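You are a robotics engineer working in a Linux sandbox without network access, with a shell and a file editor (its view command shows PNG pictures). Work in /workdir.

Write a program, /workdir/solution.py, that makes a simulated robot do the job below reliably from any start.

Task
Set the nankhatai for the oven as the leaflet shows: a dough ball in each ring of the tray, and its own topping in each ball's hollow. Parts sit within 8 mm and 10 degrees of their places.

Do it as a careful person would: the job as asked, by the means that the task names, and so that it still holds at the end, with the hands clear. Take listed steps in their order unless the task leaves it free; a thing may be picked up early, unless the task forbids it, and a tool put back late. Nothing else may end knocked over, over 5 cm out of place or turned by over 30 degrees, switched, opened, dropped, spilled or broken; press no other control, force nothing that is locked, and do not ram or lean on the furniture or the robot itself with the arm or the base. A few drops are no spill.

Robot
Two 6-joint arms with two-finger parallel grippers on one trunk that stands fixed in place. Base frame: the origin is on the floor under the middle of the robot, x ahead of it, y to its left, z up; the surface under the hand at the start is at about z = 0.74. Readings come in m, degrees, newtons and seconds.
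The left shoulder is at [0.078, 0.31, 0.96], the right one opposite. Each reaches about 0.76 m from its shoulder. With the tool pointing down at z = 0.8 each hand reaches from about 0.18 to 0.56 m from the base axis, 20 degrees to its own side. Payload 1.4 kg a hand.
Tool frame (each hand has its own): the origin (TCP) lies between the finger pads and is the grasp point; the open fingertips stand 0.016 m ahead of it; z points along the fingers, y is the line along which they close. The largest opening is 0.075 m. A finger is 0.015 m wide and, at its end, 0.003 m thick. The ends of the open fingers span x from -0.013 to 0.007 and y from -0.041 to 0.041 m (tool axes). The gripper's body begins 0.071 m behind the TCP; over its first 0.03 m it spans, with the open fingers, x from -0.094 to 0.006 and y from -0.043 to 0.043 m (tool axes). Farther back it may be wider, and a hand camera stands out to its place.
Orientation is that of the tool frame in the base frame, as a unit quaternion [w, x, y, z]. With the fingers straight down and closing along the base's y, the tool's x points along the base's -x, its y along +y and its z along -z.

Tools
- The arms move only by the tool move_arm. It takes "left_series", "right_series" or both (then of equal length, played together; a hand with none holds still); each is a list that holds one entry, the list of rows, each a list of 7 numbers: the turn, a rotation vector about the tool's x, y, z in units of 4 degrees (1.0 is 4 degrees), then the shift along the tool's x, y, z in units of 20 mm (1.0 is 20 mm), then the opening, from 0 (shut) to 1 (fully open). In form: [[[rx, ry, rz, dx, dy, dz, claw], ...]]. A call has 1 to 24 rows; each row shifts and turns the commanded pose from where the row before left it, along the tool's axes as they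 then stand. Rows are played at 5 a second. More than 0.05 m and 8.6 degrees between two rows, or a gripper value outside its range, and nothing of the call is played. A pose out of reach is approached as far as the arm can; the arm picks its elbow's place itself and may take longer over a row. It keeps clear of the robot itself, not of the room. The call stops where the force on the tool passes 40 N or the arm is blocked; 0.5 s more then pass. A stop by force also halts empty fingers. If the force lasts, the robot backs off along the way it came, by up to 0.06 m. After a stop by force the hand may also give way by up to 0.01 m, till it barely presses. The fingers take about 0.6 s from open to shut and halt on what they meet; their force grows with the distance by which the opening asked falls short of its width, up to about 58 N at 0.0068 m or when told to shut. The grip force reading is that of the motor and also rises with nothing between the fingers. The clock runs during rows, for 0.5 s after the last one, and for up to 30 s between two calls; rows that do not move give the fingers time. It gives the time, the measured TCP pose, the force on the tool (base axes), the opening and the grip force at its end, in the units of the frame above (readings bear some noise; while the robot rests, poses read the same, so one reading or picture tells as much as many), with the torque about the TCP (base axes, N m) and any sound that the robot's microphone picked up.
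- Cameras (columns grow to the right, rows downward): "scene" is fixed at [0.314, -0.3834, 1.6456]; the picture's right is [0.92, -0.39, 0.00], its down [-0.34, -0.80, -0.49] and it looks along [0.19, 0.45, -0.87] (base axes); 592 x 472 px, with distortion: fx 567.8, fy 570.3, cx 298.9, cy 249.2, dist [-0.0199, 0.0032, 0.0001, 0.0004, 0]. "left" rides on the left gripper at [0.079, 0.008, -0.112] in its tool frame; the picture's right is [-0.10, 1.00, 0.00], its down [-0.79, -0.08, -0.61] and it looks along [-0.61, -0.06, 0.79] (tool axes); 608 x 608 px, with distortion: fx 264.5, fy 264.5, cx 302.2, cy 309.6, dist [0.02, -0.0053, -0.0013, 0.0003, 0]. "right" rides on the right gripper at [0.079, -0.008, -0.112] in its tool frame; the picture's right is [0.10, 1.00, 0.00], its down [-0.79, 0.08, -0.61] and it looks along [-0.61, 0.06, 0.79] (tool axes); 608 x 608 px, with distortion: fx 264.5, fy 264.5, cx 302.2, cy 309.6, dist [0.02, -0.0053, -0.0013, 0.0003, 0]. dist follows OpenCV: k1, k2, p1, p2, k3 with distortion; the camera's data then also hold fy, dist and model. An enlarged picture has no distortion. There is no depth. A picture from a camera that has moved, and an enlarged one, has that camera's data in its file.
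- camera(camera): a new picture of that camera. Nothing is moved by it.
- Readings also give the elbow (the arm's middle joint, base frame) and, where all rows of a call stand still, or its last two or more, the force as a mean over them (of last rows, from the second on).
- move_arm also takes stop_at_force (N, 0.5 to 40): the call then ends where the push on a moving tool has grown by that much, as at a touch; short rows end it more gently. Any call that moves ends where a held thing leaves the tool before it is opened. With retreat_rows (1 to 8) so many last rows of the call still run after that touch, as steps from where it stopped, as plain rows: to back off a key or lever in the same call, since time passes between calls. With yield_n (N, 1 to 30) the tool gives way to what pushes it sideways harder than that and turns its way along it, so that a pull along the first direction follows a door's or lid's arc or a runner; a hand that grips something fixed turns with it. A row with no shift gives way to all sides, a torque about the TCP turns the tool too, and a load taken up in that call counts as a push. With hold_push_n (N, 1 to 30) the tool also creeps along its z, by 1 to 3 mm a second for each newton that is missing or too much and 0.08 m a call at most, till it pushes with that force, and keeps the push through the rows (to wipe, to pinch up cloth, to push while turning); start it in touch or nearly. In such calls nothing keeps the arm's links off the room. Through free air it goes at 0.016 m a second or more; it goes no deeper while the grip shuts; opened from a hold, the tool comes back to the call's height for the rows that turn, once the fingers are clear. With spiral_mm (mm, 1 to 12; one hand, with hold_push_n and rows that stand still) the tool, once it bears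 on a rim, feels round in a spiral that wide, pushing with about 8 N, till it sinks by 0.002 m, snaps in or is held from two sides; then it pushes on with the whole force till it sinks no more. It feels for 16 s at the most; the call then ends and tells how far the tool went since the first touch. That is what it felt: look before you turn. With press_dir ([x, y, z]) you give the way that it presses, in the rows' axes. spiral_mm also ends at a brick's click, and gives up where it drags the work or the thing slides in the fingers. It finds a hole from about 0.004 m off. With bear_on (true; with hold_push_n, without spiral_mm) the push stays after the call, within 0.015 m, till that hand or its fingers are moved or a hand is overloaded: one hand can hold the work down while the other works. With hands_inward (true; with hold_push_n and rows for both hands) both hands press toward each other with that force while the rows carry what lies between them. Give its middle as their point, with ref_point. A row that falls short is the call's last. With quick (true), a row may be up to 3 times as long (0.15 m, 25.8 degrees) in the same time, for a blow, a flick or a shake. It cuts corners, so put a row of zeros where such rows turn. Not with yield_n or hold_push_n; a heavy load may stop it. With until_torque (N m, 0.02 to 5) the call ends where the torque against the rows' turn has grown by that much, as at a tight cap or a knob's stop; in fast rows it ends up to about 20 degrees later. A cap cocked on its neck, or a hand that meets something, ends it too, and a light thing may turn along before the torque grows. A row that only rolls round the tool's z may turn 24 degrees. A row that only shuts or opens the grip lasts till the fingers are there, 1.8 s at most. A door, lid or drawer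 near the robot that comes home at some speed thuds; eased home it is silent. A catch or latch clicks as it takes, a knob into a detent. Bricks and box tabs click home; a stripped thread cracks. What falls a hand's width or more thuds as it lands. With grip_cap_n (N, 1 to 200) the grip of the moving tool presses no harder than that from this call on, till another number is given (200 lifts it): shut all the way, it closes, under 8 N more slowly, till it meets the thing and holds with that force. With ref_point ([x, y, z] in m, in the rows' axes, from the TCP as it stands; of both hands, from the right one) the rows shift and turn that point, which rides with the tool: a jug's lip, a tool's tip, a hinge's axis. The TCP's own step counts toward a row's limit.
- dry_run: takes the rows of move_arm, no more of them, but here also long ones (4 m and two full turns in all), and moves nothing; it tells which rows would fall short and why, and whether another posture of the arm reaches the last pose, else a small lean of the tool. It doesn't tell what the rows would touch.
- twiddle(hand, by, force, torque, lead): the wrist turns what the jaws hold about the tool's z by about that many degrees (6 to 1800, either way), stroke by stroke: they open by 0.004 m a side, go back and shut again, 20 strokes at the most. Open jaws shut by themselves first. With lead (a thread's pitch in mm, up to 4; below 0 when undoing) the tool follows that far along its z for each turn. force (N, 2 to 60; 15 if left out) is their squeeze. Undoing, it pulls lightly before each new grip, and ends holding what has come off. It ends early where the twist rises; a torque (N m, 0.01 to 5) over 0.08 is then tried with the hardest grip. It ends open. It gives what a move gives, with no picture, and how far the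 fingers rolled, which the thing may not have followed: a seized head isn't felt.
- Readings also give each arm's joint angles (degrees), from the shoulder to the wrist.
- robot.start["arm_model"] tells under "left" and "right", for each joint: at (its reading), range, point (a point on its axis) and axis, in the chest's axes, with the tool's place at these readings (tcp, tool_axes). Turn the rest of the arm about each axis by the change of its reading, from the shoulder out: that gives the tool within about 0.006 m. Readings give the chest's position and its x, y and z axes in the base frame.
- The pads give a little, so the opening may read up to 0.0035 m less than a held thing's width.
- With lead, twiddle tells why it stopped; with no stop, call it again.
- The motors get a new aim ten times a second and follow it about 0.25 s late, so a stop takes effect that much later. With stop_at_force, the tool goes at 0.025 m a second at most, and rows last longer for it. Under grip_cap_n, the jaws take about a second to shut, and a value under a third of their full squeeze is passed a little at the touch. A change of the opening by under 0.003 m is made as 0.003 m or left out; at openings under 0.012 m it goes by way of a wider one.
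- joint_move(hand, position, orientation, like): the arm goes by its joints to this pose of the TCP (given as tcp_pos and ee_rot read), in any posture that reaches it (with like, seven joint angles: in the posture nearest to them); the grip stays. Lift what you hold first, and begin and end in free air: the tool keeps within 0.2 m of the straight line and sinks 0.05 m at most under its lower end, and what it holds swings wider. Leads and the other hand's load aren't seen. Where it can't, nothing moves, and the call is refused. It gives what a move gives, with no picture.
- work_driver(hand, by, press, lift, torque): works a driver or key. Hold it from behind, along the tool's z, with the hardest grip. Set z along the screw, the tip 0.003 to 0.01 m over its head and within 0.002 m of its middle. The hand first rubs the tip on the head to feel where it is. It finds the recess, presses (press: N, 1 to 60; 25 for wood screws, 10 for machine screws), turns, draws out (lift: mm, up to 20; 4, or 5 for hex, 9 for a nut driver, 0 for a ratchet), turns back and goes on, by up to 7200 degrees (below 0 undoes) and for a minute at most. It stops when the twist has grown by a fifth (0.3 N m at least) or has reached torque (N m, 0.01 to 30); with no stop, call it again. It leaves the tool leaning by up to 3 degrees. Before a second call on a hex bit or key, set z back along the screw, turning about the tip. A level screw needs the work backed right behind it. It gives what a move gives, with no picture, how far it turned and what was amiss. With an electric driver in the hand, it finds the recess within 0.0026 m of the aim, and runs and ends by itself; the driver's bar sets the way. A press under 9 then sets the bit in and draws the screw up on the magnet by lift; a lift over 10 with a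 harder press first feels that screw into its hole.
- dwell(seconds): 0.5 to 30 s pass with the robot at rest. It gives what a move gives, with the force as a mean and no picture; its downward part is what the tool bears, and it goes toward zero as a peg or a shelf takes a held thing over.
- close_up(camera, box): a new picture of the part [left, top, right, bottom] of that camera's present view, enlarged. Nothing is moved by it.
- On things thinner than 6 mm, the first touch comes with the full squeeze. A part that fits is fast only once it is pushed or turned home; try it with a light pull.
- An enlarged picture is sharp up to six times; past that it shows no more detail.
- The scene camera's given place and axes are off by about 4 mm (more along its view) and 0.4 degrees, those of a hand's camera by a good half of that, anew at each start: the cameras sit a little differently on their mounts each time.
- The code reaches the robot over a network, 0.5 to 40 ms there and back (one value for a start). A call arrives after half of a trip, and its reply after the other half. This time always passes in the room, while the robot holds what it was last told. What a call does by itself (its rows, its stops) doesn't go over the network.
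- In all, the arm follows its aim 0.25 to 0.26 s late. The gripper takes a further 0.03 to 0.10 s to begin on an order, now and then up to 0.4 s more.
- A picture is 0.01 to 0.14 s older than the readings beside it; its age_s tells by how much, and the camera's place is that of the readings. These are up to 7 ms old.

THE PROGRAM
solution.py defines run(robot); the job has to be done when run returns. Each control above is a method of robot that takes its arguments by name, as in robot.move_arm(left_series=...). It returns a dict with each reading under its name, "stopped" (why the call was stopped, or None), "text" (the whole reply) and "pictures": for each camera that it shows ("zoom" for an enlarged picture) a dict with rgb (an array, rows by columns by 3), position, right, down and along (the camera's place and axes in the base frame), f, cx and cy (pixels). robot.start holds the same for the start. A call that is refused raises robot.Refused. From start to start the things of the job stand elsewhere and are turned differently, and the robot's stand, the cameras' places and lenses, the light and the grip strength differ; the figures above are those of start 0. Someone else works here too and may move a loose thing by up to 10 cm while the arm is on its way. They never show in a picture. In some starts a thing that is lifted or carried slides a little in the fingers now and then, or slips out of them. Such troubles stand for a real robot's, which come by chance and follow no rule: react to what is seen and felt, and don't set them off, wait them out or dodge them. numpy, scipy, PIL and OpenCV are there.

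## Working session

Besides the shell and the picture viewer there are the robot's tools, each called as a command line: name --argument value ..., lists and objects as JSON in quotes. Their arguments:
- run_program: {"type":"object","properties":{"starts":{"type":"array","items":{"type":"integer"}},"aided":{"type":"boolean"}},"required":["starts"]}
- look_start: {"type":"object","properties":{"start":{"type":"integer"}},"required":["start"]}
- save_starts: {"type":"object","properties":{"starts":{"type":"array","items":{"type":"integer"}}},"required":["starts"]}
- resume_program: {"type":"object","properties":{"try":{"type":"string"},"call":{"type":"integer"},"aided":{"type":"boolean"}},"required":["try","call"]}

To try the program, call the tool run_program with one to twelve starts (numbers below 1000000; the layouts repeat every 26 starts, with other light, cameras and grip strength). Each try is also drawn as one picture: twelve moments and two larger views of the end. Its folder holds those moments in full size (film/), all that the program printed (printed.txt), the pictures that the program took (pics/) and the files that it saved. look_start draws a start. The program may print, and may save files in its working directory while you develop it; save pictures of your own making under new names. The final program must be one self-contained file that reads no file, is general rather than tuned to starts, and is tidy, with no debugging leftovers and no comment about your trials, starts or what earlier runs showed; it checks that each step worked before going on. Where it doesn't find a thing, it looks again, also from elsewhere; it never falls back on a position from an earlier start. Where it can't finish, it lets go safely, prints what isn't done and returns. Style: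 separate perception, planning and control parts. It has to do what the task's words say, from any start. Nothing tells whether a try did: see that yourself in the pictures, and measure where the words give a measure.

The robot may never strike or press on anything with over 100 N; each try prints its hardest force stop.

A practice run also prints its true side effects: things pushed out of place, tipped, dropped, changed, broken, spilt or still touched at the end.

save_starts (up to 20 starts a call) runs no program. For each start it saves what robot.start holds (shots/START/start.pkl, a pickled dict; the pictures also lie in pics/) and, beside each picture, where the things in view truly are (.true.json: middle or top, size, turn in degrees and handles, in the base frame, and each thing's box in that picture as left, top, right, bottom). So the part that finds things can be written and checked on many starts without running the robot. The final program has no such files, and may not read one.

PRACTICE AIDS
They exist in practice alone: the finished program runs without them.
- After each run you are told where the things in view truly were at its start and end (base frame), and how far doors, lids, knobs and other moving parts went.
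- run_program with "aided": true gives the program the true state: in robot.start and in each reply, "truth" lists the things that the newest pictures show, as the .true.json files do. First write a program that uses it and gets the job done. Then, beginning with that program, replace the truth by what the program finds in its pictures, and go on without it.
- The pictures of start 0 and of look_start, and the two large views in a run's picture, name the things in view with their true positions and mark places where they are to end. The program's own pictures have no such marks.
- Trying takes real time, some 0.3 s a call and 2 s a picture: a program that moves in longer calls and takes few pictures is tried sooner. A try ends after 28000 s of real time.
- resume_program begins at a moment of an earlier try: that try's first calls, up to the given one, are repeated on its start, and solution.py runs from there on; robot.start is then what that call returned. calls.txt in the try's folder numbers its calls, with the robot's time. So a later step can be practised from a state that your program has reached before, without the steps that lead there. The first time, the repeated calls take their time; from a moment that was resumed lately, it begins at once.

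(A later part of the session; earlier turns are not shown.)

```bash
cd /workdir && cat src/d_percept.py src/f_plan.py
```

```text
# ======================================================================================
# Perception
# ======================================================================================

class Picture:
    """A picture together with its camera's pose."""

    def __init__(self, data, pose=None):
        self.rgb = np.asarray(data["rgb"], np.float32)
        self.focal = np.array([data["f"], data.get("fy", data["f"])])
        self.centre = np.array([data["cx"], data["cy"]])
        self.distortion = np.array(data.get("dist", np.zeros(5)), float)
        if pose is None:
            axes = np.array([data["right"], data["down"], data["along"]], float).T
            pose = frame(Rotation.from_matrix(axes).as_matrix(), data["position"])
        self.pose = pose

    def project(self, points):
        """Pixels (column, row) of points."""
        local = apply(inverse(self.pose), points)
        x, y = np.moveaxis(local[..., :2] / np.maximum(local[..., 2:], 1e-3), -1, 0)
        k1, k2, p1, p2, k3 = self.distortion
        r2 = np.minimum(x * x + y * y, 4)
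        gain = 1 + r2 * (k1 + r2 * (k2 + r2 * k3))
        return self.centre + self.focal * np.stack([x * gain + 2 * p1 * x * y + p2 * (r2 + 2 * x * x),
                                                    y * gain + 2 * p2 * x * y + p1 * (r2 + 2 * y * y)], -1)

    def sample(self, points):
        """Colours at a two-dimensional array of points; black outside the picture."""
        return cv2.remap(self.rgb, self.project(points).astype(np.float32), None, cv2.INTER_LINEAR)


class Grid:
    """Square cells over a part of the table; rows run along x and columns along y."""

    def __init__(self, low, high, cell=MM):
        self.low, self.cell = np.array(low, float), cell
        self.shape = tuple(np.ceil((np.array(high) - self.low) / cell).astype(int))

    def points(self, z):
        cells = np.stack(np.indices(self.shape), -1)
        return np.dstack([self.place(cells), np.full(self.shape, z)])

    def place(self, cells):
        return self.low + self.cell * np.asarray(cells)

    def cells(self, points):
        cells = np.rint((points[..., :2] - self.low) / self.cell).astype(int)
        return np.clip(cells[..., 0], 0, self.shape[0] - 1), np.clip(cells[..., 1], 0, self.shape[1] - 1)


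def disc(radius):
    """A round kernel; the radius is in pixels."""
    steps = np.arange(-int(radius), int(radius) + 1)
    return (np.hypot(steps[:, None], steps) <= radius + 0.01).astype(np.uint8)


def band_mean(image, inner, outer):
    """The mean of an image over the ring between two radii (pixels) round every pixel."""
    steps = np.arange(-int(outer), int(outer) + 1)
    radius = np.hypot(steps[:, None], steps)
    kernel = ((radius >= inner) & (radius <= outer)).astype(np.float32)
    return cv2.filter2D(image.astype(np.float32), -1, kernel / kernel.sum(), borderType=cv2.BORDER_CONSTANT)


def tray_pose(x, y, yaw):
    """The tray's frame on the liner. It looks alike after a half turn: its x is taken to the right."""
    return frame(turn(2, wrap(yaw + 100 * DEG, np.pi) - 100 * DEG), [x, y, LINER_Z])


def search_tray(picture, expected=None):
    """The rough pose of the tray by its printed rings, and how many of them show."""
    grid = Grid((0.28, -0.3), (0.76, 0.58))
    view = picture.sample(grid.points(LINER_Z))
    paper = cv2.morphologyEx(view, cv2.MORPH_CLOSE, disc(4))
    ink = np.clip(5 * (1 - view[..., 0] / (paper[..., 0] + 1)) - 0.5, 0, 1) * (paper[..., 0] > 1.15 * paper[..., 2])
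    radius = RING_RADIUS / grid.cell
    rings = 3 * band_mean(ink, radius - 3, radius + 3) - 3 * band_mean(ink, radius + 5, radius + 10)
    rings = np.clip(cv2.GaussianBlur(cv2.dilate(rings, disc(5)), (0, 0), 3), 0, 0.6)[::2, ::2] / 0.6
    padded = np.pad(rings, 60)
    places = grid.points(LINER_Z)[::2, ::2]
    doubt = 0 if expected is None else (length(places - expected[:3, 3]) / 0.06) ** 2
    best = (-np.inf, 0, None)
    for yaw in DEG * np.arange(-180, 0, 2):
        steps = 60 + np.rint(RINGS @ turn(2, yaw).T / (2 * grid.cell)).astype(int)
        count = sum(padded[i:i + rings.shape[0], j:j + rings.shape[1]] for i, j, _ in steps)
        score = count - doubt
        if expected is not None:
            score = score - (wrap(yaw - bearing(expected[:3, 0]), np.pi) / (15 * DEG)) ** 2
        cell = np.unravel_index(score.argmax(), score.shape)
        if score[cell] > best[0]:
            best = (score[cell], count[cell], tray_pose(*places[cell][:2], yaw))
    return best[2], best[1]


def trace_rings(picture, tray, reach):
    """Points on the printed rings, searched for within `reach` of where the tray's pose puts them.

    Gives their rays in the camera's frame, their rings' numbers and the pixels to a metre there.
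    """
    offsets = np.linspace(-reach, reach, 41)
    spokes = heading(np.linspace(0, 2 * np.pi, 48, endpoint=False))
    lines = RINGS[:, None, None] + spokes[None, :, None] * (RING_RADIUS + offsets)[:, None]
    lines = apply(tray, lines.reshape(-1, len(offsets), 3))
    colours = picture.sample(lines)
    light = colours[..., 0] + colours[..., 1]
    inside, outside, darkest = light[:, :4].mean(1), light[:, -4:].mean(1), light.min(1)
    paper = np.minimum(inside, outside)
    ink = np.maximum((0.75 * paper + 0.25 * darkest)[:, None] - light, 0) + 1e-9
    middle = ink @ offsets / ink.sum(1)
    spread = np.sqrt((ink * (offsets - middle[:, None]) ** 2).sum(1) / ink.sum(1))
    scale = length(picture.project(lines[:, -1]) - picture.project(lines[:, 0])) / (2 * reach)
    good = ((darkest < 0.8 * paper) & (abs(inside - outside) < 0.15 * paper) & (paper > 100)
            & (spread < np.hypot(0.9 * MM, 0.6 / np.maximum(scale, 1))) & (scale > 300)
            & (colours[:, 0, 0] > 1.15 * colours[:, 0, 2]))
    points = lines[:, 0] + (lines[:, -1] - lines[:, 0]) * ((middle + reach) / (2 * reach))[:, None]
    return apply(inverse(picture.pose), points[good]), np.nonzero(good)[0] // len(spokes), scale[good]


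def fit_rings(picture, tray, camera_doubt, reaches=(8 * MM, 8 * MM, 4 * MM, 3 * MM)):
    """The camera's pose that makes the picture show the rings on `tray`, with its covariance, or None.

    `camera_doubt` gives six spreads by which the picture's own pose may be off.
    """
    given, change = picture.pose, np.zeros(6)
    centres = apply(tray, RINGS)
    for reach in reaches:
        picture.pose = nudged(given, change * camera_doubt)
        rays, numbers, scale = trace_rings(picture, tray, reach)
        picture.pose = given
        if len(rays) < 50:
            return None

        def misfit(trial):
            camera = nudged(given, trial * camera_doubt)
            way = rays @ camera[:3, :3].T
            points = camera[:3, 3] + way * ((LINER_Z - camera[2, 3]) / way[:, 2:])
            return np.r_[(length(points - centres[numbers]) - RING_RADIUS) * scale / 0.4, trial]

        fit = least_squares(misfit, change, loss="soft_l1")
        change = fit.x
    if np.median(abs(fit.fun)) > 0.8 or (np.bincount(numbers) >= 8).sum() < 3:
        return None
    return nudged(given, change * camera_doubt), np.linalg.inv(fit.jac.T @ fit.jac) * np.outer(camera_doubt, camera_doubt)


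def sight_camera(picture, tray):
    """The pose of a camera that may be some degrees off, measured on the rings of the tray."""
    seen, count = search_tray(picture, tray)
    if count < 2.5:
        return None
    if seen[:3, 0] @ tray[:3, 0] < 0:
        seen = seen @ frame(turn(2, np.pi))
    picture.pose = tray @ inverse(seen) @ picture.pose
    return fit_rings(picture, tray, np.r_[[40 * MM] * 3, [8 * DEG] * 3])


def measure_tray(picture, guess):
    """The tray's pose as a well-placed camera sees it near a guess, or None."""
    fit = fit_rings(picture, guess, np.r_[[10 * MM] * 2, 3 * MM, [0.3 * DEG] * 2, 3 * DEG])
    if fit is None:
        return None
    seen = picture.pose @ inverse(fit[0]) @ guess
    eye = picture.pose[:3, 3]
    place = eye + (seen[:3, 3] - eye) * (LINER_Z - eye[2]) / (seen[2, 3] - eye[2])
    return frame(turn(2, bearing(seen[:3, 0])), place)


FINGER_APEX = np.array([0.0065, 0.0016, 0.0144])    # seen from the camera; y is counted from the pad


def find_finger_apexes(picture, opening):
    """Where both fingertips show against a bright ground, in a picture posed in the tool's frame."""
    along = np.linspace(9 * MM, -9 * MM, 361)[:, None, None] * np.array([0.86, 0.0, 0.51])
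    across = np.linspace(-8 * MM, 8 * MM, 321)[None, :, None] * np.array([0.0, 1.0, 0.0])
    apexes = []
    for side in (-1, 1):
        points = FINGER_APEX * [1, side, 1] + [0, side * opening / 2, 0] + along + across
        red = cv2.GaussianBlur(picture.sample(points)[..., 0], (0, 0), 2)
        dark, ground = np.percentile(red, 5), np.median(red[:40])
        _, labels, stats, _ = cv2.connectedComponentsWithStats((red < (dark + ground) / 2).astype(np.uint8))
        if ground < 1.5 * dark or len(stats) < 2:
            return None
        finger = labels == 1 + stats[1:, cv2.CC_STAT_AREA].argmax()
        top = np.argmax(finger.sum(1) >= 12)
        if not 20 < top < 320 or not 20 < finger[top + 20].sum() < 120:
            return None
        apexes.append(points[top, finger[top + 20]].mean(0))
    return np.array(apexes)


def camera_on_fingers(mount, openings, apexes):
    """The camera's pose in the fingers' frame, from fingertips seen at several openings through `mount`."""
    scale = np.polyfit(openings, apexes[:, 1, 1] - apexes[:, 0, 1], 1)[0]
    return frame(mount[:3, :3], FINGER_APEX * [1, 0, 1] - (apexes.mean((0, 1)) - mount[:3, 3]) / scale)


# ======================================================================================
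# Planning
# ======================================================================================

# A finger's outline in the tool's x and z, from the camera side round its end to the far side.
FINGER_OUTLINE = MM * np.array([
    [7, -60], [7, -40], [7, -25], [7, -12], [7, -4], [7, 2], [7, 6], [7, 10], [6.5, 13], [5.5, 16], [2.7, 16],
    [0, 16], [-2.7, 16], [-5.5, 16], [-8, 13.7], [-10.5, 11.3], [-13, 9], [-15.5, 5.5], [-18, 2], [-22, -5],
    [-27, -14], [-34, -26], [-43, -42], [-54, -60]])
HAND_BODY = np.vstack([
    np.column_stack(combinations(np.linspace(-0.094, 0.006, 6), np.linspace(-0.045, 0.045, 5), [-0.071])),
    np.column_stack(combinations([-0.1, 0.012], [-0.05, 0.0, 0.05], [-0.105])),
    np.column_stack(combinations([0.03, 0.06, 0.08, 0.1], [-0.024, 0.0, 0.024], [-0.1])),
    np.column_stack(combinations([0.1], [-0.024, 0.0, 0.024], [-0.125])),
    np.column_stack(combinations([-0.11, 0.02], [-0.065, 0.065], [-0.19]))])
GLIMPSE_CLEARANCE, TRAVEL_CLEARANCE = 16 * MM, 12 * MM


def finger_points(*openings):
    """Points on both faces of both fingers at these openings, in the tool's frame."""
    x, z = FINGER_OUTLINE.T
    thickness = np.interp(z, MM * np.array([-70, 0, 16]), MM * np.array([8, 5.5, 3]))
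    return np.vstack([np.column_stack([x, side * (opening / 2 + face * thickness), z])
                      for opening in openings for side in (-1, 1) for face in (0, 1)])


def hand_points(opening):
    return np.vstack([finger_points(opening), HAND_BODY])


def in_workspace(poses):
    """Whether the hand stays clear of the leaflet behind the tray and of what lies beside the table."""
    x, y, z = np.moveaxis(apply(poses, HAND_BODY), -1, 0)
    return ((x < 0.685 + 0.25 * (z - TABLE_Z)) & (x > 0.14) & (y > -0.46)).all(-1)


def in_sight(mount, points, opening=OPEN):
    """Whether the hand's camera sees these points of the tool's frame, past the gripper."""
    local = apply(inverse(mount), points)
    inside = (abs(local[..., :2]) < 1.08 * local[..., 2:]).all(-1)
    way = points - mount[:3, 3]
    for x, end in ((0.008, 0.02), (-0.02, 0.006), (-0.055, -0.05)):
        share = (x - mount[0, 3]) / np.minimum(way[..., 0], -1e-6)
        y, z = abs(mount[1, 3] + share * way[..., 1]), mount[2, 3] + share * way[..., 2]
        finger = (z < end) & (y > opening / 2 - 2 * MM) & (y < opening / 2 + 12 * MM)
        inside &= ~((share < 1) & (finger | ((z < -0.062) & (y < 0.065))))
    return inside


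class Terrain:
    """How high things stand over each place of the table."""

    grid = Grid((0.1, -0.55), (0.8, 0.85))

    def __init__(self, level=TABLE_Z):
        self.heights = np.full(self.grid.shape, level, np.float32)
        self._widened = {}

    def add(self, points):
        """Raises the terrain to a dense cloud of points."""
        np.maximum.at(self.heights, self.grid.cells(points), points[..., 2].astype(np.float32))
        self._widened = {}

    def height(self, points, margin=0.0):
        """The greatest height within `margin` of each point."""
        if margin not in self._widened:
            self._widened[margin] = cv2.dilate(self.heights, disc(margin / self.grid.cell))
        return self._widened[margin][self.grid.cells(points)]

    def clearance(self, poses, points, margin):
        """How far each pose may sink before one of its points comes within `margin` of something."""
        placed = apply(poses, points)
        return (placed[..., 2] - self.height(placed, margin)).min(-1)

    def is_visible(self, target, eyes):
        """Whether nothing stands between a target and each of the eyes."""
        rays = target + unit(eyes - target)[:, None] * np.arange(0.026, 0.1, 0.003)[:, None]
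        return (rays[..., 2] - self.height(rays, 8 * MM) > 6 * MM).all(-1)


def travel_effort(model, joints, poses):
    return abs(model.joints_for(poses) - joints).max(-1)


def viewpoints(model, target, distances, terrain, rng, count=5000):
    """Poses that the arm can safely take with a target in plain view of its camera."""
    azimuth = bearing(target - model.foot)
    rotations = hand_rotation(azimuth + DEG * np.clip(rng.normal(0, 50, count), -105, 105),
                              DEG * rng.uniform(-28, 44, count), DEG * rng.uniform(-15, 15, count))
    rays = turn(1, -DEG * rng.uniform(2, 36, count)) @ turn(0, DEG * rng.normal(0, 15, count)) @ UP
    seen = model.mount[:3, 3] + rays * rng.uniform(*distances, (count, 1))
    poses = frame(rotations, target - (rotations @ seen[..., None])[..., 0])
    poses = poses[(model.reach_margin(poses) > 4 * DEG) & in_workspace(poses)]
    return poses[terrain.clearance(poses, hand_points(OPEN), 15 * MM) > GLIMPSE_CLEARANCE]


def share_in_sight(model, poses, centre, radius):
    """The share of a level circle that the camera sees from each pose."""
    spokes = heading(np.linspace(0, 2 * np.pi, 16, endpoint=False))
    circle = centre + radius * np.vstack([spokes, spokes[::2] / 2])
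    return in_sight(model.mount, apply(inverse(poses), circle)).mean(-1)


def plan_overview(model, joints, centre, radius, terrain, rng):
    """A pose from which the camera looks down on a patch of the table, or None."""
    poses = viewpoints(model, centre, (max(0.15, 1.4 * radius), 0.45), terrain, rng)
    if not len(poses):
        return None
    way = apply(poses, model.mount[:3, 3]) - centre
    merit = (6 * share_in_sight(model, poses, centre, radius) + 2 * unit(way)[:, 2] - 2 * length(way)
             - 0.15 * travel_effort(model, joints, poses))
    return poses[merit.argmax()]


def plan_close_look(model, joints, target, earlier, terrain, rng):
    """A pose for a close look at a thing, from another side than the earlier directions, or None."""
    poses = viewpoints(model, target, (0.12, 0.27), terrain, rng)
    eyes = apply(poses, model.mount[:3, 3])
    good = (share_in_sight(model, poses, target, 0.028) == 1) & terrain.is_visible(target, eyes)
    if not good.any():
        return None
    poses, way = poses[good], eyes[good] - target
    if earlier:
        novelty = np.minimum(np.arccos(np.clip(unit(way) @ np.array(earlier).T, -1, 1)).min(1), 60 * DEG)
    else:
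        novelty = np.minimum(np.arcsin(unit(way)[:, 2]), 70 * DEG)
    return poses[(novelty - 2.5 * length(way) - 0.2 * travel_effort(model, joints, poses)).argmax()]


def plan_calibration_view(model, joints, tray, terrain, rng, count=6000):
    """A working posture unlike those sighted so far from which the camera sees most of the rings, or None."""
    tips = np.column_stack([rng.uniform(0.27, 0.64, count), -model.sign * rng.uniform(-0.15, 0.55, count),
                            rng.uniform(0.81, 0.88, count) + (0.04 if len(model.sightings) < 2 else 0)])
    rotations = hand_rotation(bearing(tips - model.foot) + DEG * np.clip(rng.normal(0, 50, count), -100, 100),
                              DEG * rng.uniform(-25, 42, count), DEG * rng.uniform(-12, 12, count))
    poses = frame(rotations, tips - rotations @ FINGERTIP)
    poses = poses[(model.reach_margin(poses) > DEG * (20 if len(model.sightings) < 3 else 6)) & in_workspace(poses)]
    poses = poses[terrain.clearance(poses, hand_points(OPEN), 15 * MM) > GLIMPSE_CLEARANCE]
    rings = apply(tray, RINGS)
    way = apply(poses, model.mount[:3, 3])[:, None] - rings
    sharp = way[..., 2] / length(way) ** 2 > 1.25
    seen = (in_sight(model.mount, apply(inverse(poses), rings)) & sharp).sum(1)
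    poses = poses[seen >= min(seen.max(initial=0), 8 if len(model.sightings) < 2 else 5)]
    if not len(poses):
        return None
    done = np.array([sighting[0] for sighting in model.sightings] or [joints])
    novelty = length((model.joints_for(poses)[:, None] - done) * [2, 1, 1, 1, 1, 0.5]).min(1)
    return poses[(np.minimum(novelty, 1.5) - 0.15 * travel_effort(model, joints, poses)).argmax()]


def eased(steps):
    """Shares of a way, from the first step to the last, that start and end gently."""
    share = np.arange(1, steps + 1) / steps
    return 0.3 * share + 0.7 * share * share * (3 - 2 * share)


def plan_travel(model, start, goal, terrain, points):
    """Joints along a way between two poses that keeps `points` of the tool's frame over the terrain."""
    first, last = model.joints_for(start), model.joints_for(goal)
    extent = difference(start, goal)
    steps = int(np.ceil(max(2, length(extent[:3]) / 0.026, length(extent[3:]) / (5 * DEG), abs(last - first).max() / (5.5 * DEG))))
    poses = model.tool_pose(first + (last - first) * eased(steps)[:, None], 0.0)
    lift = np.maximum(TRAVEL_CLEARANCE - terrain.clearance(poses, points, 15 * MM), 0)
    apart = abs(np.arange(steps)[:, None] - np.arange(steps))
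    lift = np.maximum((lift - 5 * MM * np.maximum(apart - 1, 0)).max(1), 0)
    return model.joints_for(np.concatenate([shifted(poses, lift[:, None] * UP), goal[None]]))


def plan_glide(model, start, goal, play, stride=6 * MM):
    """Joints along the straight way between two poses."""
    extent = difference(start, goal)
    steps = int(np.ceil(max(1, length(extent[:3]) / stride, length(extent[3:]) / (2 * DEG))))
    return model.joints_for(np.array([nudged(start, share * extent) for share in eased(steps)]), play)
```

```bash
cd /workdir && cat src/g_control.py dev/exp4.py dev/common.py dev/util.py
```

```text
# ======================================================================================
# Control
# ======================================================================================

ROW_TURN, ROW_SHIFT, MOST_ROWS = 4 * DEG, 20 * MM, 24
JOINT_FRICTION = DEG * np.array([0.2, 0.7, 0.35, 0.25, 0.33, 0.3])      # by how much a sliding joint trails its aim
LAST_STRETCH = DEG * np.array([0, 1.5, -1.6, 0.95, 0, 0])       # a short way down on which no lifting joint sticks
GRIP_FORCE = 4.0        # well under what dents the dough


class Blocked(Exception):
    """The robot stopped a move."""


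class Arm:
    """Moves one arm so that its fingers really get where they are sent, and works its camera."""

    def __init__(self, robot, side):
        self.robot, self.side = robot, side
        self.model = ArmModel(side)
        self.play = np.zeros(6)             # which side of its gear play each joint lies on
        self.way = np.zeros(6)              # which way each joint was last driven
        self.droop = np.zeros(6)            # reading less aim, apart from friction
        self.claw = 1.0
        self.joints = None
        self._read(robot.start)
        self.aim = self.joints

    @property
    def pose(self):
        return self.model.tool_pose(self.joints, self.play)

    def picture(self):
        data = self.robot.camera(camera=self.side)["pictures"][self.side]
        self._lens = Picture(data, self.model.camera_pose(self.joints, self.play))
        return self._lens

    def close_up(self, centre, radius):
        """An enlarged picture of a ball-shaped part of the room, or None if that is out of view."""
        self._lens.pose = self.model.camera_pose(self.joints, self.play)
        pixels = self._lens.project(centre + radius * np.vstack([np.eye(3), -np.eye(3)]))
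        middle, size = self._lens.project(centre), self._lens.rgb.shape[0]
        if (middle < 0).any() or (middle > size).any():
            return None
        half = np.clip(abs(pixels - middle).max(), size / 12, size / 2)
        middle = np.clip(middle, half, size - half)
        box = [int(edge) for edge in np.r_[middle - half, middle + half]]
        return Picture(self.robot.close_up(camera=self.side, box=box)["pictures"]["zoom"], self._lens.pose)

    def set_opening(self, opening):
        """Opens the fingers so far; 0 shuts them gently on what lies between them."""
        self.claw = float(np.clip(opening / OPEN, 0, 1))
        self._send([self.aim] * (3 if opening else 6), grip_cap_n=GRIP_FORCE)

    def travel(self, goal, terrain, load=np.zeros((0, 3)), opening=None):
        """Goes to a pose over everything on the table; `load` gives points of a held thing."""
        points = np.vstack([hand_points(self.opening), load])
        if opening is not None:
            self.claw = float(opening / OPEN)
            points = np.vstack([points, finger_points(opening)])
        self._follow(plan_travel(self.model, self.pose, goal, terrain, points))

    def glide(self, goal):
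        self._follow(plan_glide(self.model, self.pose, goal, self.play))

    def settle(self, goal, sideways=1.2 * MM, above=0.8 * MM, below=0.8 * MM):
        """Brings the fingertips down to a pose, again and again until they are within the given bounds."""
        target = apply(goal, FINGERTIP)
        for _ in range(8):
            joints = self.model.joints_for(goal, self.play)
            if abs(joints[0] - self.joints[0]) < 0.3 * DEG:     # the wrist makes small steps sideways better
                joints[0] = self.joints[0]
            tips = apply(self.model.tool_pose(joints + 1e-4 * np.eye(6) * [0, 1, 1, 1, 1, 0], self.play), FINGERTIP)
            joints = joints + np.linalg.pinv((tips - tips[0]).T / 1e-4, 0.01) @ (target - tips[0])
            run_up = joints - LAST_STRETCH
            path = plan_glide(self.model, self.pose, self.model.tool_pose(run_up, self.play), self.play)
            self._follow([*path[:-1], run_up, run_up, joints - LAST_STRETCH / 2, joints], still=2)
            miss = apply(self.pose, FINGERTIP) - target
            if length(miss[:2]) < sideways and -below < miss[2] < above:
                return True
        return False

    def _follow(self, path, still=2):
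        """Drives the joint readings along a path, aiming ahead of each by its friction."""
        before, aim, aims = self.joints, self.aim, []
        driven = np.zeros(6, bool)
        for joints in path:
            moving = abs(joints - before) > 0.06 * DEG
            self.way = np.where(moving, np.sign(joints - before), self.way)
            aim = np.where(moving, joints - self.droop + JOINT_FRICTION * self.way, aim)
            before, driven = np.where(moving, joints, before), driven | moving
            aims.append(aim)
        self._send(aims + [aim] * still)
        self.droop = self.droop + 0.5 * driven * (self.joints - before)

    def _send(self, aims, **options):
        """Plays the rows that take the robot's commanded pose through the poses of these joint aims."""
        rows, pose = [], self.model.forward(self.aim)
        for goal in self.model.forward(np.array(aims)):
            extent = difference(pose, goal)
            parts = int(max(length(extent[:3]) / 0.045, length(extent[3:]) / (8 * DEG))) + 1
            for _ in range(parts):
                shift, twist = (extent / parts).reshape(2, 3) @ pose[:3, :3]
                rows.append([*map(float, twist / ROW_TURN), *map(float, shift / ROW_SHIFT), self.claw])
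                pose = nudged(pose, extent / parts)
        for first in range(0, len(rows), MOST_ROWS):
            reply = self.robot.move_arm(**{self.side + "_series": [rows[first:first + MOST_ROWS]]}, **options)
            self._read(reply)
            if reply["stopped"]:
                self.aim = self.joints
                raise Blocked(reply["stopped"])
        self.aim = aims[-1]

    def _read(self, reply):
        """Takes in a reply; the tool's pose refines the coarsely rounded joint angles."""
        joints = DEG * np.array(reply[self.side + "_joint angles"], float)[[0, 1, 3, 4, 5, 6]]
        w, *xyz = reply[self.side + "_ee_rot"]
        read = frame(Rotation.from_quat([*xyz, w]).as_matrix(), reply[self.side + "_tcp_pos"])
        pose, weights = self.model.forward(joints), np.array([5, 5, 5, 0.8, 0.8, 0.8])
        slopes = (difference(pose, self.model.forward(joints + 1e-4 * np.eye(6))) * weights).T / 1e-4
        joints = joints + np.linalg.solve(slopes.T @ slopes + np.eye(6), slopes.T @ (difference(pose, read) * weights))
        if self.joints is not None:
            self.play = np.clip(self.play + (joints - self.joints) / GEAR_PLAY, -1, 1)
        self.joints, self.opening = joints, reply[self.side + "_grip_width"]

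import pickle
def run(robot):
    rng=np.random.default_rng(0);LOG=dict(moves=[],views=[],cal={},over=[])
    of=Arm._follow
    def follow(self,path):
        q0,a0,d0=self.joints,self.aim,self.droop;of(self,path)
        LOG['moves'].append(dict(h=self.side,q0=q0,a0=a0,want=path[-1],n=len(path),q=self.joints,aim=self.aim,way=self.way,droop=d0))
    Arm._follow=follow
    arms={h:Arm(robot,h) for h in ('left','right')};flat=Terrain(0.79)
    rest={'left':frame(hand_rotation(35*DEG,0),[0.25,0.45,0.88]),'right':frame(hand_rotation(-5*DEG,0),[0.28,-0.32,0.88])}
    for h,a in arms.items(): a.travel(rest[h],flat)
    rep=robot.camera(camera='scene');sc=Picture(rep['pictures']['scene']);tray,cnt=search_tray(sc);tray=measure_tray(sc,tray)
    tt=[t for t in rep['truth'] if 'tray' in t['name']][0];print('tray',cnt,(tray[:2,3]-tt['centre'][:2])*1000)
    tray=tray_pose(*tt['centre'][:2],tt['yaw']*DEG);LOG['tray']=tray
    for h,a in arms.items():
        m=a.model;err=[]
        for i in range(14):
            a.travel(plan_calibration_view(m,a.joints,tray,flat,rng),flat);p=a.picture();P=p.pose;f=sight_camera(p,tray)
            if f is None: err.append(-1);continue
            tip=inverse(m.mount)[:3,3];err.append(length(apply(P,tip)-apply(f[0],tip))*1000);m.learn(a.joints,a.play,*f)
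        print(h,np.round(err,1),'foot',np.round(m._error['foot'][:3]*1000),np.round(m._error['foot'][3:]/DEG,1),'zero',np.round(m._error['zero']/DEG,1))
        a.travel(frame(hand_rotation(bearing(np.array([0.3,-m.sign*0.15,0])-m.foot),0),[0.3,-m.sign*0.15,0.84]),flat)
        mount=frame(m._camera[:3,:3],m.nominal_mount[:3,3]);W=[];A=[]
        for w in (0.075,0.045,0.02):
            a.set_opening(w);p=a.close_up(apply(a.pose,FINGERTIP),0.052);p.pose=mount;ap=find_finger_apexes(p,a.opening)
            if ap is None: print('no apex',w);continue
            W.append(a.opening);A.append(ap)
        m.mount=camera_on_fingers(mount,np.array(W),np.array(A));A=np.array(A);print(' mount',np.round(m.mount[:3,3]*1000,2),'model',np.round(m._camera[:3,3]*1000,2),np.round((A[:,1,1]-A[:,0,1]-W)*1000,2),np.round(A[:,:,0].ravel()*1000,2))
        a.set_opening(OPEN);LOG['cal'][h]=dict(err=m._errors,mount=m.mount,sight=m.sightings)
        res=[]
        for i in range(6):
            for k in range(50):
                tipp=np.array([rng.uniform(0.35,0.62),-m.sign*rng.uniform(0,0.35),0.83]);R=hand_rotation(bearing(tipp-m.foot)+rng.normal(0,0.5),rng.uniform(-20,40)*DEG);T=frame(R,tipp-R@FINGERTIP)
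                if m.reach_margin(T)>0.03 and in_workspace(T): break
            a.travel(T,flat);e=[length(apply(a.pose,FINGERTIP)-tipp)*1000]
            for dz in (-0.025,-0.03):
                G=shifted(T,dz*UP);a.glide(G);e.append(length(apply(a.pose,FINGERTIP)-apply(G,FINGERTIP))*1000);n=len(LOG['moves']);e.append(a.settle(G)*1000);e.append(len(LOG['moves'])-n)
            a.glide(T);print('  settle',np.round(e,1))
        def truth():
            T=[]
            for box in ([0,0,592,472],):
                T+=robot.camera(camera='scene')['truth']
            return T
        centres=[tray[:3,3]+[0,0.29,0],tray[:3,3]] if h=='left' else [tray[:3,3]+[0,-0.27,0],tray[:3,3]+[-0.08,-0.2,0]]
        things=[]
        for c in centres:
            a.travel(plan_overview(m,a.joints,c,0.17,flat,rng),flat);rep=robot.camera(camera=h)
            LOG['over'].append(dict(h=h,pic=rep['pictures'][h],pose=m.camera_pose(a.joints,a.play),tool=a.pose,truth=rep['truth']))
            if c is centres[0]: things=rep['truth']
        things=[t for t in things if ('ball' in t['name'])==(h=='left') and 'tray' not in t['name']]
        if h=='left': things=[t for i,t in enumerate(things) if t['tilt']>3 or i%4==0]
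        low=Terrain(0.768)
        for t in things:
            dirs=[];c=np.array(t['centre'])
            for k in range(3):
                T=plan_close_look(m,a.joints,c,dirs,low,rng) if h=='left' else plan_close_look(m,a.joints,c,dirs,Terrain(0.762),rng)
                if T is None: print('no look',t['name'],c);break
                a.travel(T,low);oc=robot.close_up;box={}
                def cu(**k):
                    r=oc(**k);box['r']=r;return r
                class Rb: close_up=staticmethod(cu)
                a.robot=Rb;p=a.close_up(c,0.03);a.robot=robot
                dirs.append(unit(p.pose[:3,3]-c));near=[u for u in box['r']['truth'] if u['name']==t['name'] and length(np.array(u['centre'])-c)<0.01]
                LOG['views'].append(dict(h=h,t=near[0] if near else None,id=tuple(t['centre']),pic=box['r']['pictures']['zoom'],pose=p.pose,tool=a.pose))
        a.travel(rest[h],flat)
    pickle.dump(LOG,open('log.pkl','wb'))
import sys,pickle,json,time,glob
sys.path.insert(0,'/workdir/dev')
exec(''.join(open(f).read() for f in sorted(glob.glob('/workdir/src/*.py'))))
from util import loadpic,save,scat
np.set_printoptions(precision=2,suppress=True,linewidth=220,floatmode='fixed',sign=' ')
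import json,cv2,numpy as np,pickle
def loadpic(f):
    f=f.replace('.png','')
    d=json.load(open(f+'.json'))
    for k in ['position','right','down','along','dist']:
        if k in d: d[k]=np.array(d[k],float)
    d['rgb']=cv2.imread(f+'.png')[:,:,::-1].copy()
    return d
def proj(p,X):
    R=np.array([p['right'],p['down'],p['along']]);c=(np.asarray(X)-p['position'])@R.T
    x=c[...,0]/c[...,2];y=c[...,1]/c[...,2]
    k1,k2,p1,p2,k3=p.get('dist',np.zeros(5));r=x*x+y*y;g=1+k1*r+k2*r*r+k3*r**3
    xd=x*g+2*p1*x*y+p2*(r+2*x*x);yd=y*g+p1*(r+2*y*y)+2*p2*x*y
    return np.stack([p['f']*xd+p['cx'],p.get('fy',p['f'])*yd+p['cy']],-1)
def ortho(p,x0,x1,y0,y1,z,res=0.0005):
    xs=np.arange(x1,x0,-res);ys=np.arange(y1,y0,-res)
    X,Y=np.meshgrid(xs,ys,indexing='ij');uv=proj(p,np.stack([X,Y,np.full_like(X,z)],-1)).astype(np.float32)
    return cv2.remap(p['rgb'],uv[...,0],uv[...,1],cv2.INTER_LINEAR),xs,ys
def save(n,im): cv2.imwrite('/workdir/viz/'+n+'.png',np.ascontiguousarray(im[:,:,::-1]) if im.ndim==3 else im)
def scat(x,y,c=None,title='',w=300,h=240):
    im=np.full((h,w,3),255,np.uint8);x=np.asarray(x,float);y=np.asarray(y,float);x0,x1,y0,y1=x.min(),x.max(),y.min(),y.max()
    for i in range(len(x)):
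        col=(0,0,0) if c is None else ((220,0,0) if c[i]>0 else (0,0,220))
        cv2.circle(im,(int(40+(x[i]-x0)/(x1-x0+1e-9)*(w-50)),int(h-20-(y[i]-y0)/(y1-y0+1e-9)*(h-40))),2,col,-1)
    for t,p in((f'{y1:.2f}',(0,24)),(f'{y0:.2f}',(0,h-20)),(f'{x0:.2f}',(35,h-4)),(f'{x1:.2f}',(w-45,h-4)),(title,(90,12))): cv2.putText(im,t,p,0,0.4,(0,0,0))
    cv2.rectangle(im,(0,0),(w-1,h-1),(150,150,150));return im
```

View /workdir/start0/pics/000_scene.png

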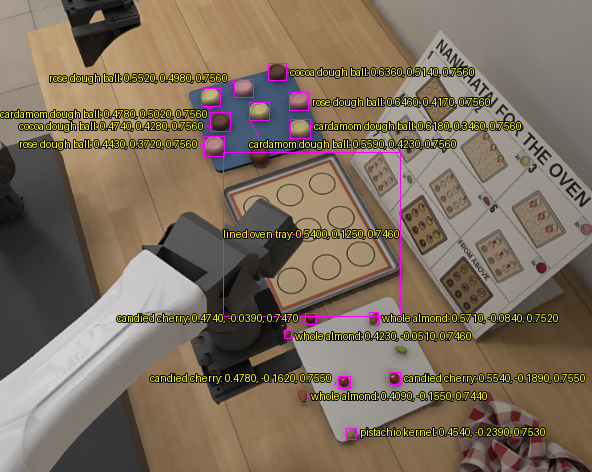

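```bash
cd /workdir && ls viz shots shots/22 shots/22/pics; cat shots/22/pics/*scene.true.json | head -c 2500; cat stats.py mont.py; cat runs/009_start22/printed.txt | head -40
```

```text
shots:
0
1
10
11
12
13
14
15
16
17
18
19
2
20
21
22
23
24
25
3
4
5
6
7
8
9

shots/22:
pics
start.pkl

shots/22/pics:
000_left.json
000_left.png
000_left.true.json
000_right.json
000_right.png
000_right.true.json
000_scene.json
000_scene.png
000_scene.true.json

viz:
a.png
b.png
c.png
fleft.png
fright.png
leaf.png
m0.png
m1.png
m2.png
obj.png
{"time_s": 0.0, "things": [{"name": "lined oven tray", "centre": [0.544, 0.225, 0.746], "size": [0.29, 0.24, 0.013], "yaw": -89.0, "tilt": 0, "foot_top_z": [0.74, 0.753], "box": [158, 175, 334, 344]}, {"name": "cardamom dough ball", "centre": [0.524, 0.516, 0.756], "size": [0.041, 0.04, 0.017], "yaw": -21.0, "tilt": 0, "foot_top_z": [0.748, 0.765], "box": [127, 346, 149, 368]}, {"name": "whole almond", "centre": [0.617, 0.038, 0.746], "size": [0.024, 0.014, 0.009], "yaw": 94.0, "tilt": 73, "foot_top_z": [0.737, 0.756], "box": [287, 174, 296, 182]}, {"name": "cardamom dough ball", "centre": [0.609, 0.446, 0.756], "size": [0.041, 0.04, 0.017], "yaw": -90.0, "tilt": 0, "foot_top_z": [0.748, 0.765], "box": [131, 291, 152, 311]}, {"name": "whole almond", "centre": [0.493, -0.175, 0.746], "size": [0.024, 0.014, 0.009], "yaw": 1.0, "tilt": 100, "foot_top_z": [0.737, 0.756], "box": [397, 154, 405, 162]}, {"name": "cardamom dough ball", "centre": [0.435, 0.587, 0.756], "size": [0.041, 0.04, 0.017], "yaw": -107.0, "tilt": 0, "foot_top_z": [0.748, 0.765], "box": [124, 407, 147, 424]}, {"name": "whole almond", "centre": [0.612, -0.137, 0.752], "size": [0.024, 0.014, 0.009], "yaw": -169.0, "tilt": 0, "foot_top_z": [0.748, 0.757], "box": [347, 127, 356, 134]},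 {"name": "rose dough ball", "centre": [0.438, 0.439, 0.756], "size": [0.041, 0.04, 0.017], "yaw": 137.0, "tilt": 0, "foot_top_z": [0.748, 0.765], "box": [186, 354, 207, 375]}, {"name": "candied cherry", "centre": [0.492, 0.052, 0.748], "size": [0.018, 0.018, 0.014], "yaw": 173.0, "tilt": 118, "foot_top_z": [0.735, 0.761], "box": [321, 218, 329, 226]}, {"name": "rose dough ball", "centre": [0.535, 0.594, 0.756], "size": [0.041, 0.04, 0.017], "yaw": -90.0, "tilt": 0, "foot_top_z": [0.748, 0.765], "box": [91, 369, 113, 391]}, {"name": "candied cherry", "centre": [0.569, -0.152, 0.755], "size": [0.018, 0.018, 0.014], "yaw": -9.0, "tilt": 0, "foot_top_z": [0.748, 0.762], "box": [366, 135, 374, 144]}, {"name": "rose dough ball", "centre": [0.591, 0.53, 0.756], "size": [0.041, 0.04, 0.017], "yaw": -60.0, "tilt": 0, "foot_top_z": [0.748, 0.765], "box": [101, 325, 123, 347]}, {"name": "candied cherry", "centre": [0.451, -0.02, 0.755], "size": [0.018, 0.018, 0.014], "yaw": 124.0, "tilt": 0, "foot_top_z": [0.748, 0.762], "box": [359, 209, 367, 218]}, {"name": "cocoa dough ball", "centre": [0.615, 0.618, 0.756], "size": [0.041, 0.04, 0.017], "yaw": -83.0, "tilt": 0, "foot_top_z": [0.748, 0.765], "box": [57, 346, 80, 367]}, {"import json,glob,numpy as np
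def things(s):
    T=[]
    for c in ['scene','left','right']:
        for t in json.load(open(f'shots/{s}/pics/000_{c}.true.json'))['things']:
            if not any(u['centre']==t['centre'] for u in T): T.append(t)
    return T
if __name__=='__main__':
  allb=[];allt=[]
  for s in range(26):
    T=things(s)
    tr=[t for t in T if 'tray' in t['name']][0]
    b=[t for t in T if 'ball' in t['name']]; tp=[t for t in T if 'ball' not in t['name'] and 'tray' not in t['name']]
    allb+=[t['centre'] for t in b];allt+=[t['centre'] for t in tp]
    print(s,tr['centre'],tr['yaw'],len(b),len(tp),' | '.join(f"{t['name'].split()[0][:3] if 'pist' in t['name'] else t['name'].split()[1][:3]} t{t['tilt']} z{t['centre'][2]}" for t in T if t['tilt']>2))
  print(np.min(allb,0),np.max(allb,0));print(np.min(allt,0),np.max(allt,0))
  print({t['name'] for s in range(26) for t in things(s)})
import pickle,cv2,numpy as np,sys
for g,rng in enumerate([range(0,9),range(9,18),range(18,26)]):
    ims=[]
    for s in rng:
        d=pickle.load(open(f'shots/{s}/start.pkl','rb'))
        im=d['pictures']['scene']['rgb'][:,:,::-1].copy()
        p=d['pictures']['scene']
        print(s,im.shape,p['position'],p['along'],p['f'],d['pictures']['left']['f'],d['pictures']['left']['rgb'].shape,d['left_tcp_pos'],d['right_tcp_pos'],d['chest position'])
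        im=cv2.resize(im,(592,472))
        cv2.putText(im,str(s),(5,25),0,0.9,(0,255,255),2)
        ims.append(im)
    while len(ims)<9: ims.append(np.zeros_like(ims[0]))
    cv2.imwrite(f'viz/m{g}.png',np.vstack([np.hstack(ims[i*3:i*3+3]) for i in range(3)]))
tray 9.0 [5.45343968 6.41809305]
left [0.6 4.1 2.3 1.7 1.1 1.8 1.1 0.5 0.5 0.5 0.7 0.6 0.4 0.5] foot [ 3.  7. -5.] [ 0.2 -0.9 -0.1] zero [ 0.1  0.1 -0.   0.6 -1.   3.1]
no apex 0.075
 mount [  79.      7.33 -112.89] model [  78.86    7.51 -113.78] [3.35 3.25] [6.93 7.06 6.97 7.06]
  settle [2.5 1.2 0.4 3.  1.8 0.5 1. ]
  settle [3.2 5.3 2.1 7.  2.7 1.7 7. ]
  settle [6.4 1.6 0.2 3.  3.8 0.5 2. ]
  settle [7.3 4.8 0.9 7.  4.  0.1 3. ]
  settle [5.7 5.4 0.5 7.  4.  0.5 7. ]
  settle [8.  3.5 0.5 4.  3.4 0.3 4. ]
right [7.  8.4 1.2 2.  1.1 0.8 1.1 0.8 0.1 1.1 0.5 0.3 0.5 0.5] foot [-12.   3.  -3.] [-0.2 -0.6 -0.6] zero [-0.6  0.1 -0.2 -1.4 -2.6 -2.3]
no apex 0.075
 mount [  81.36   -9.71 -115.9 ] model [  80.58   -9.26 -115.5 ] [1.9  2.72] [6.89 6.89 6.89 6.89]
  settle [5.  2.6 0.3 2.  0.9 0.4 6. ]
  settle [3.6 2.3 0.2 4.  1.1 0.4 5. ]
  settle [2.9 2.8 0.4 4.  1.1 0.4 1. ]
  settle [5.9 4.9 0.7 7.  3.6 0.3 6. ]
  settle [2.1 3.5 0.5 7.  2.2 4.4 7. ]
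  settle [4.3 4.5 0.5 2.  0.7 2.  7. ]
```

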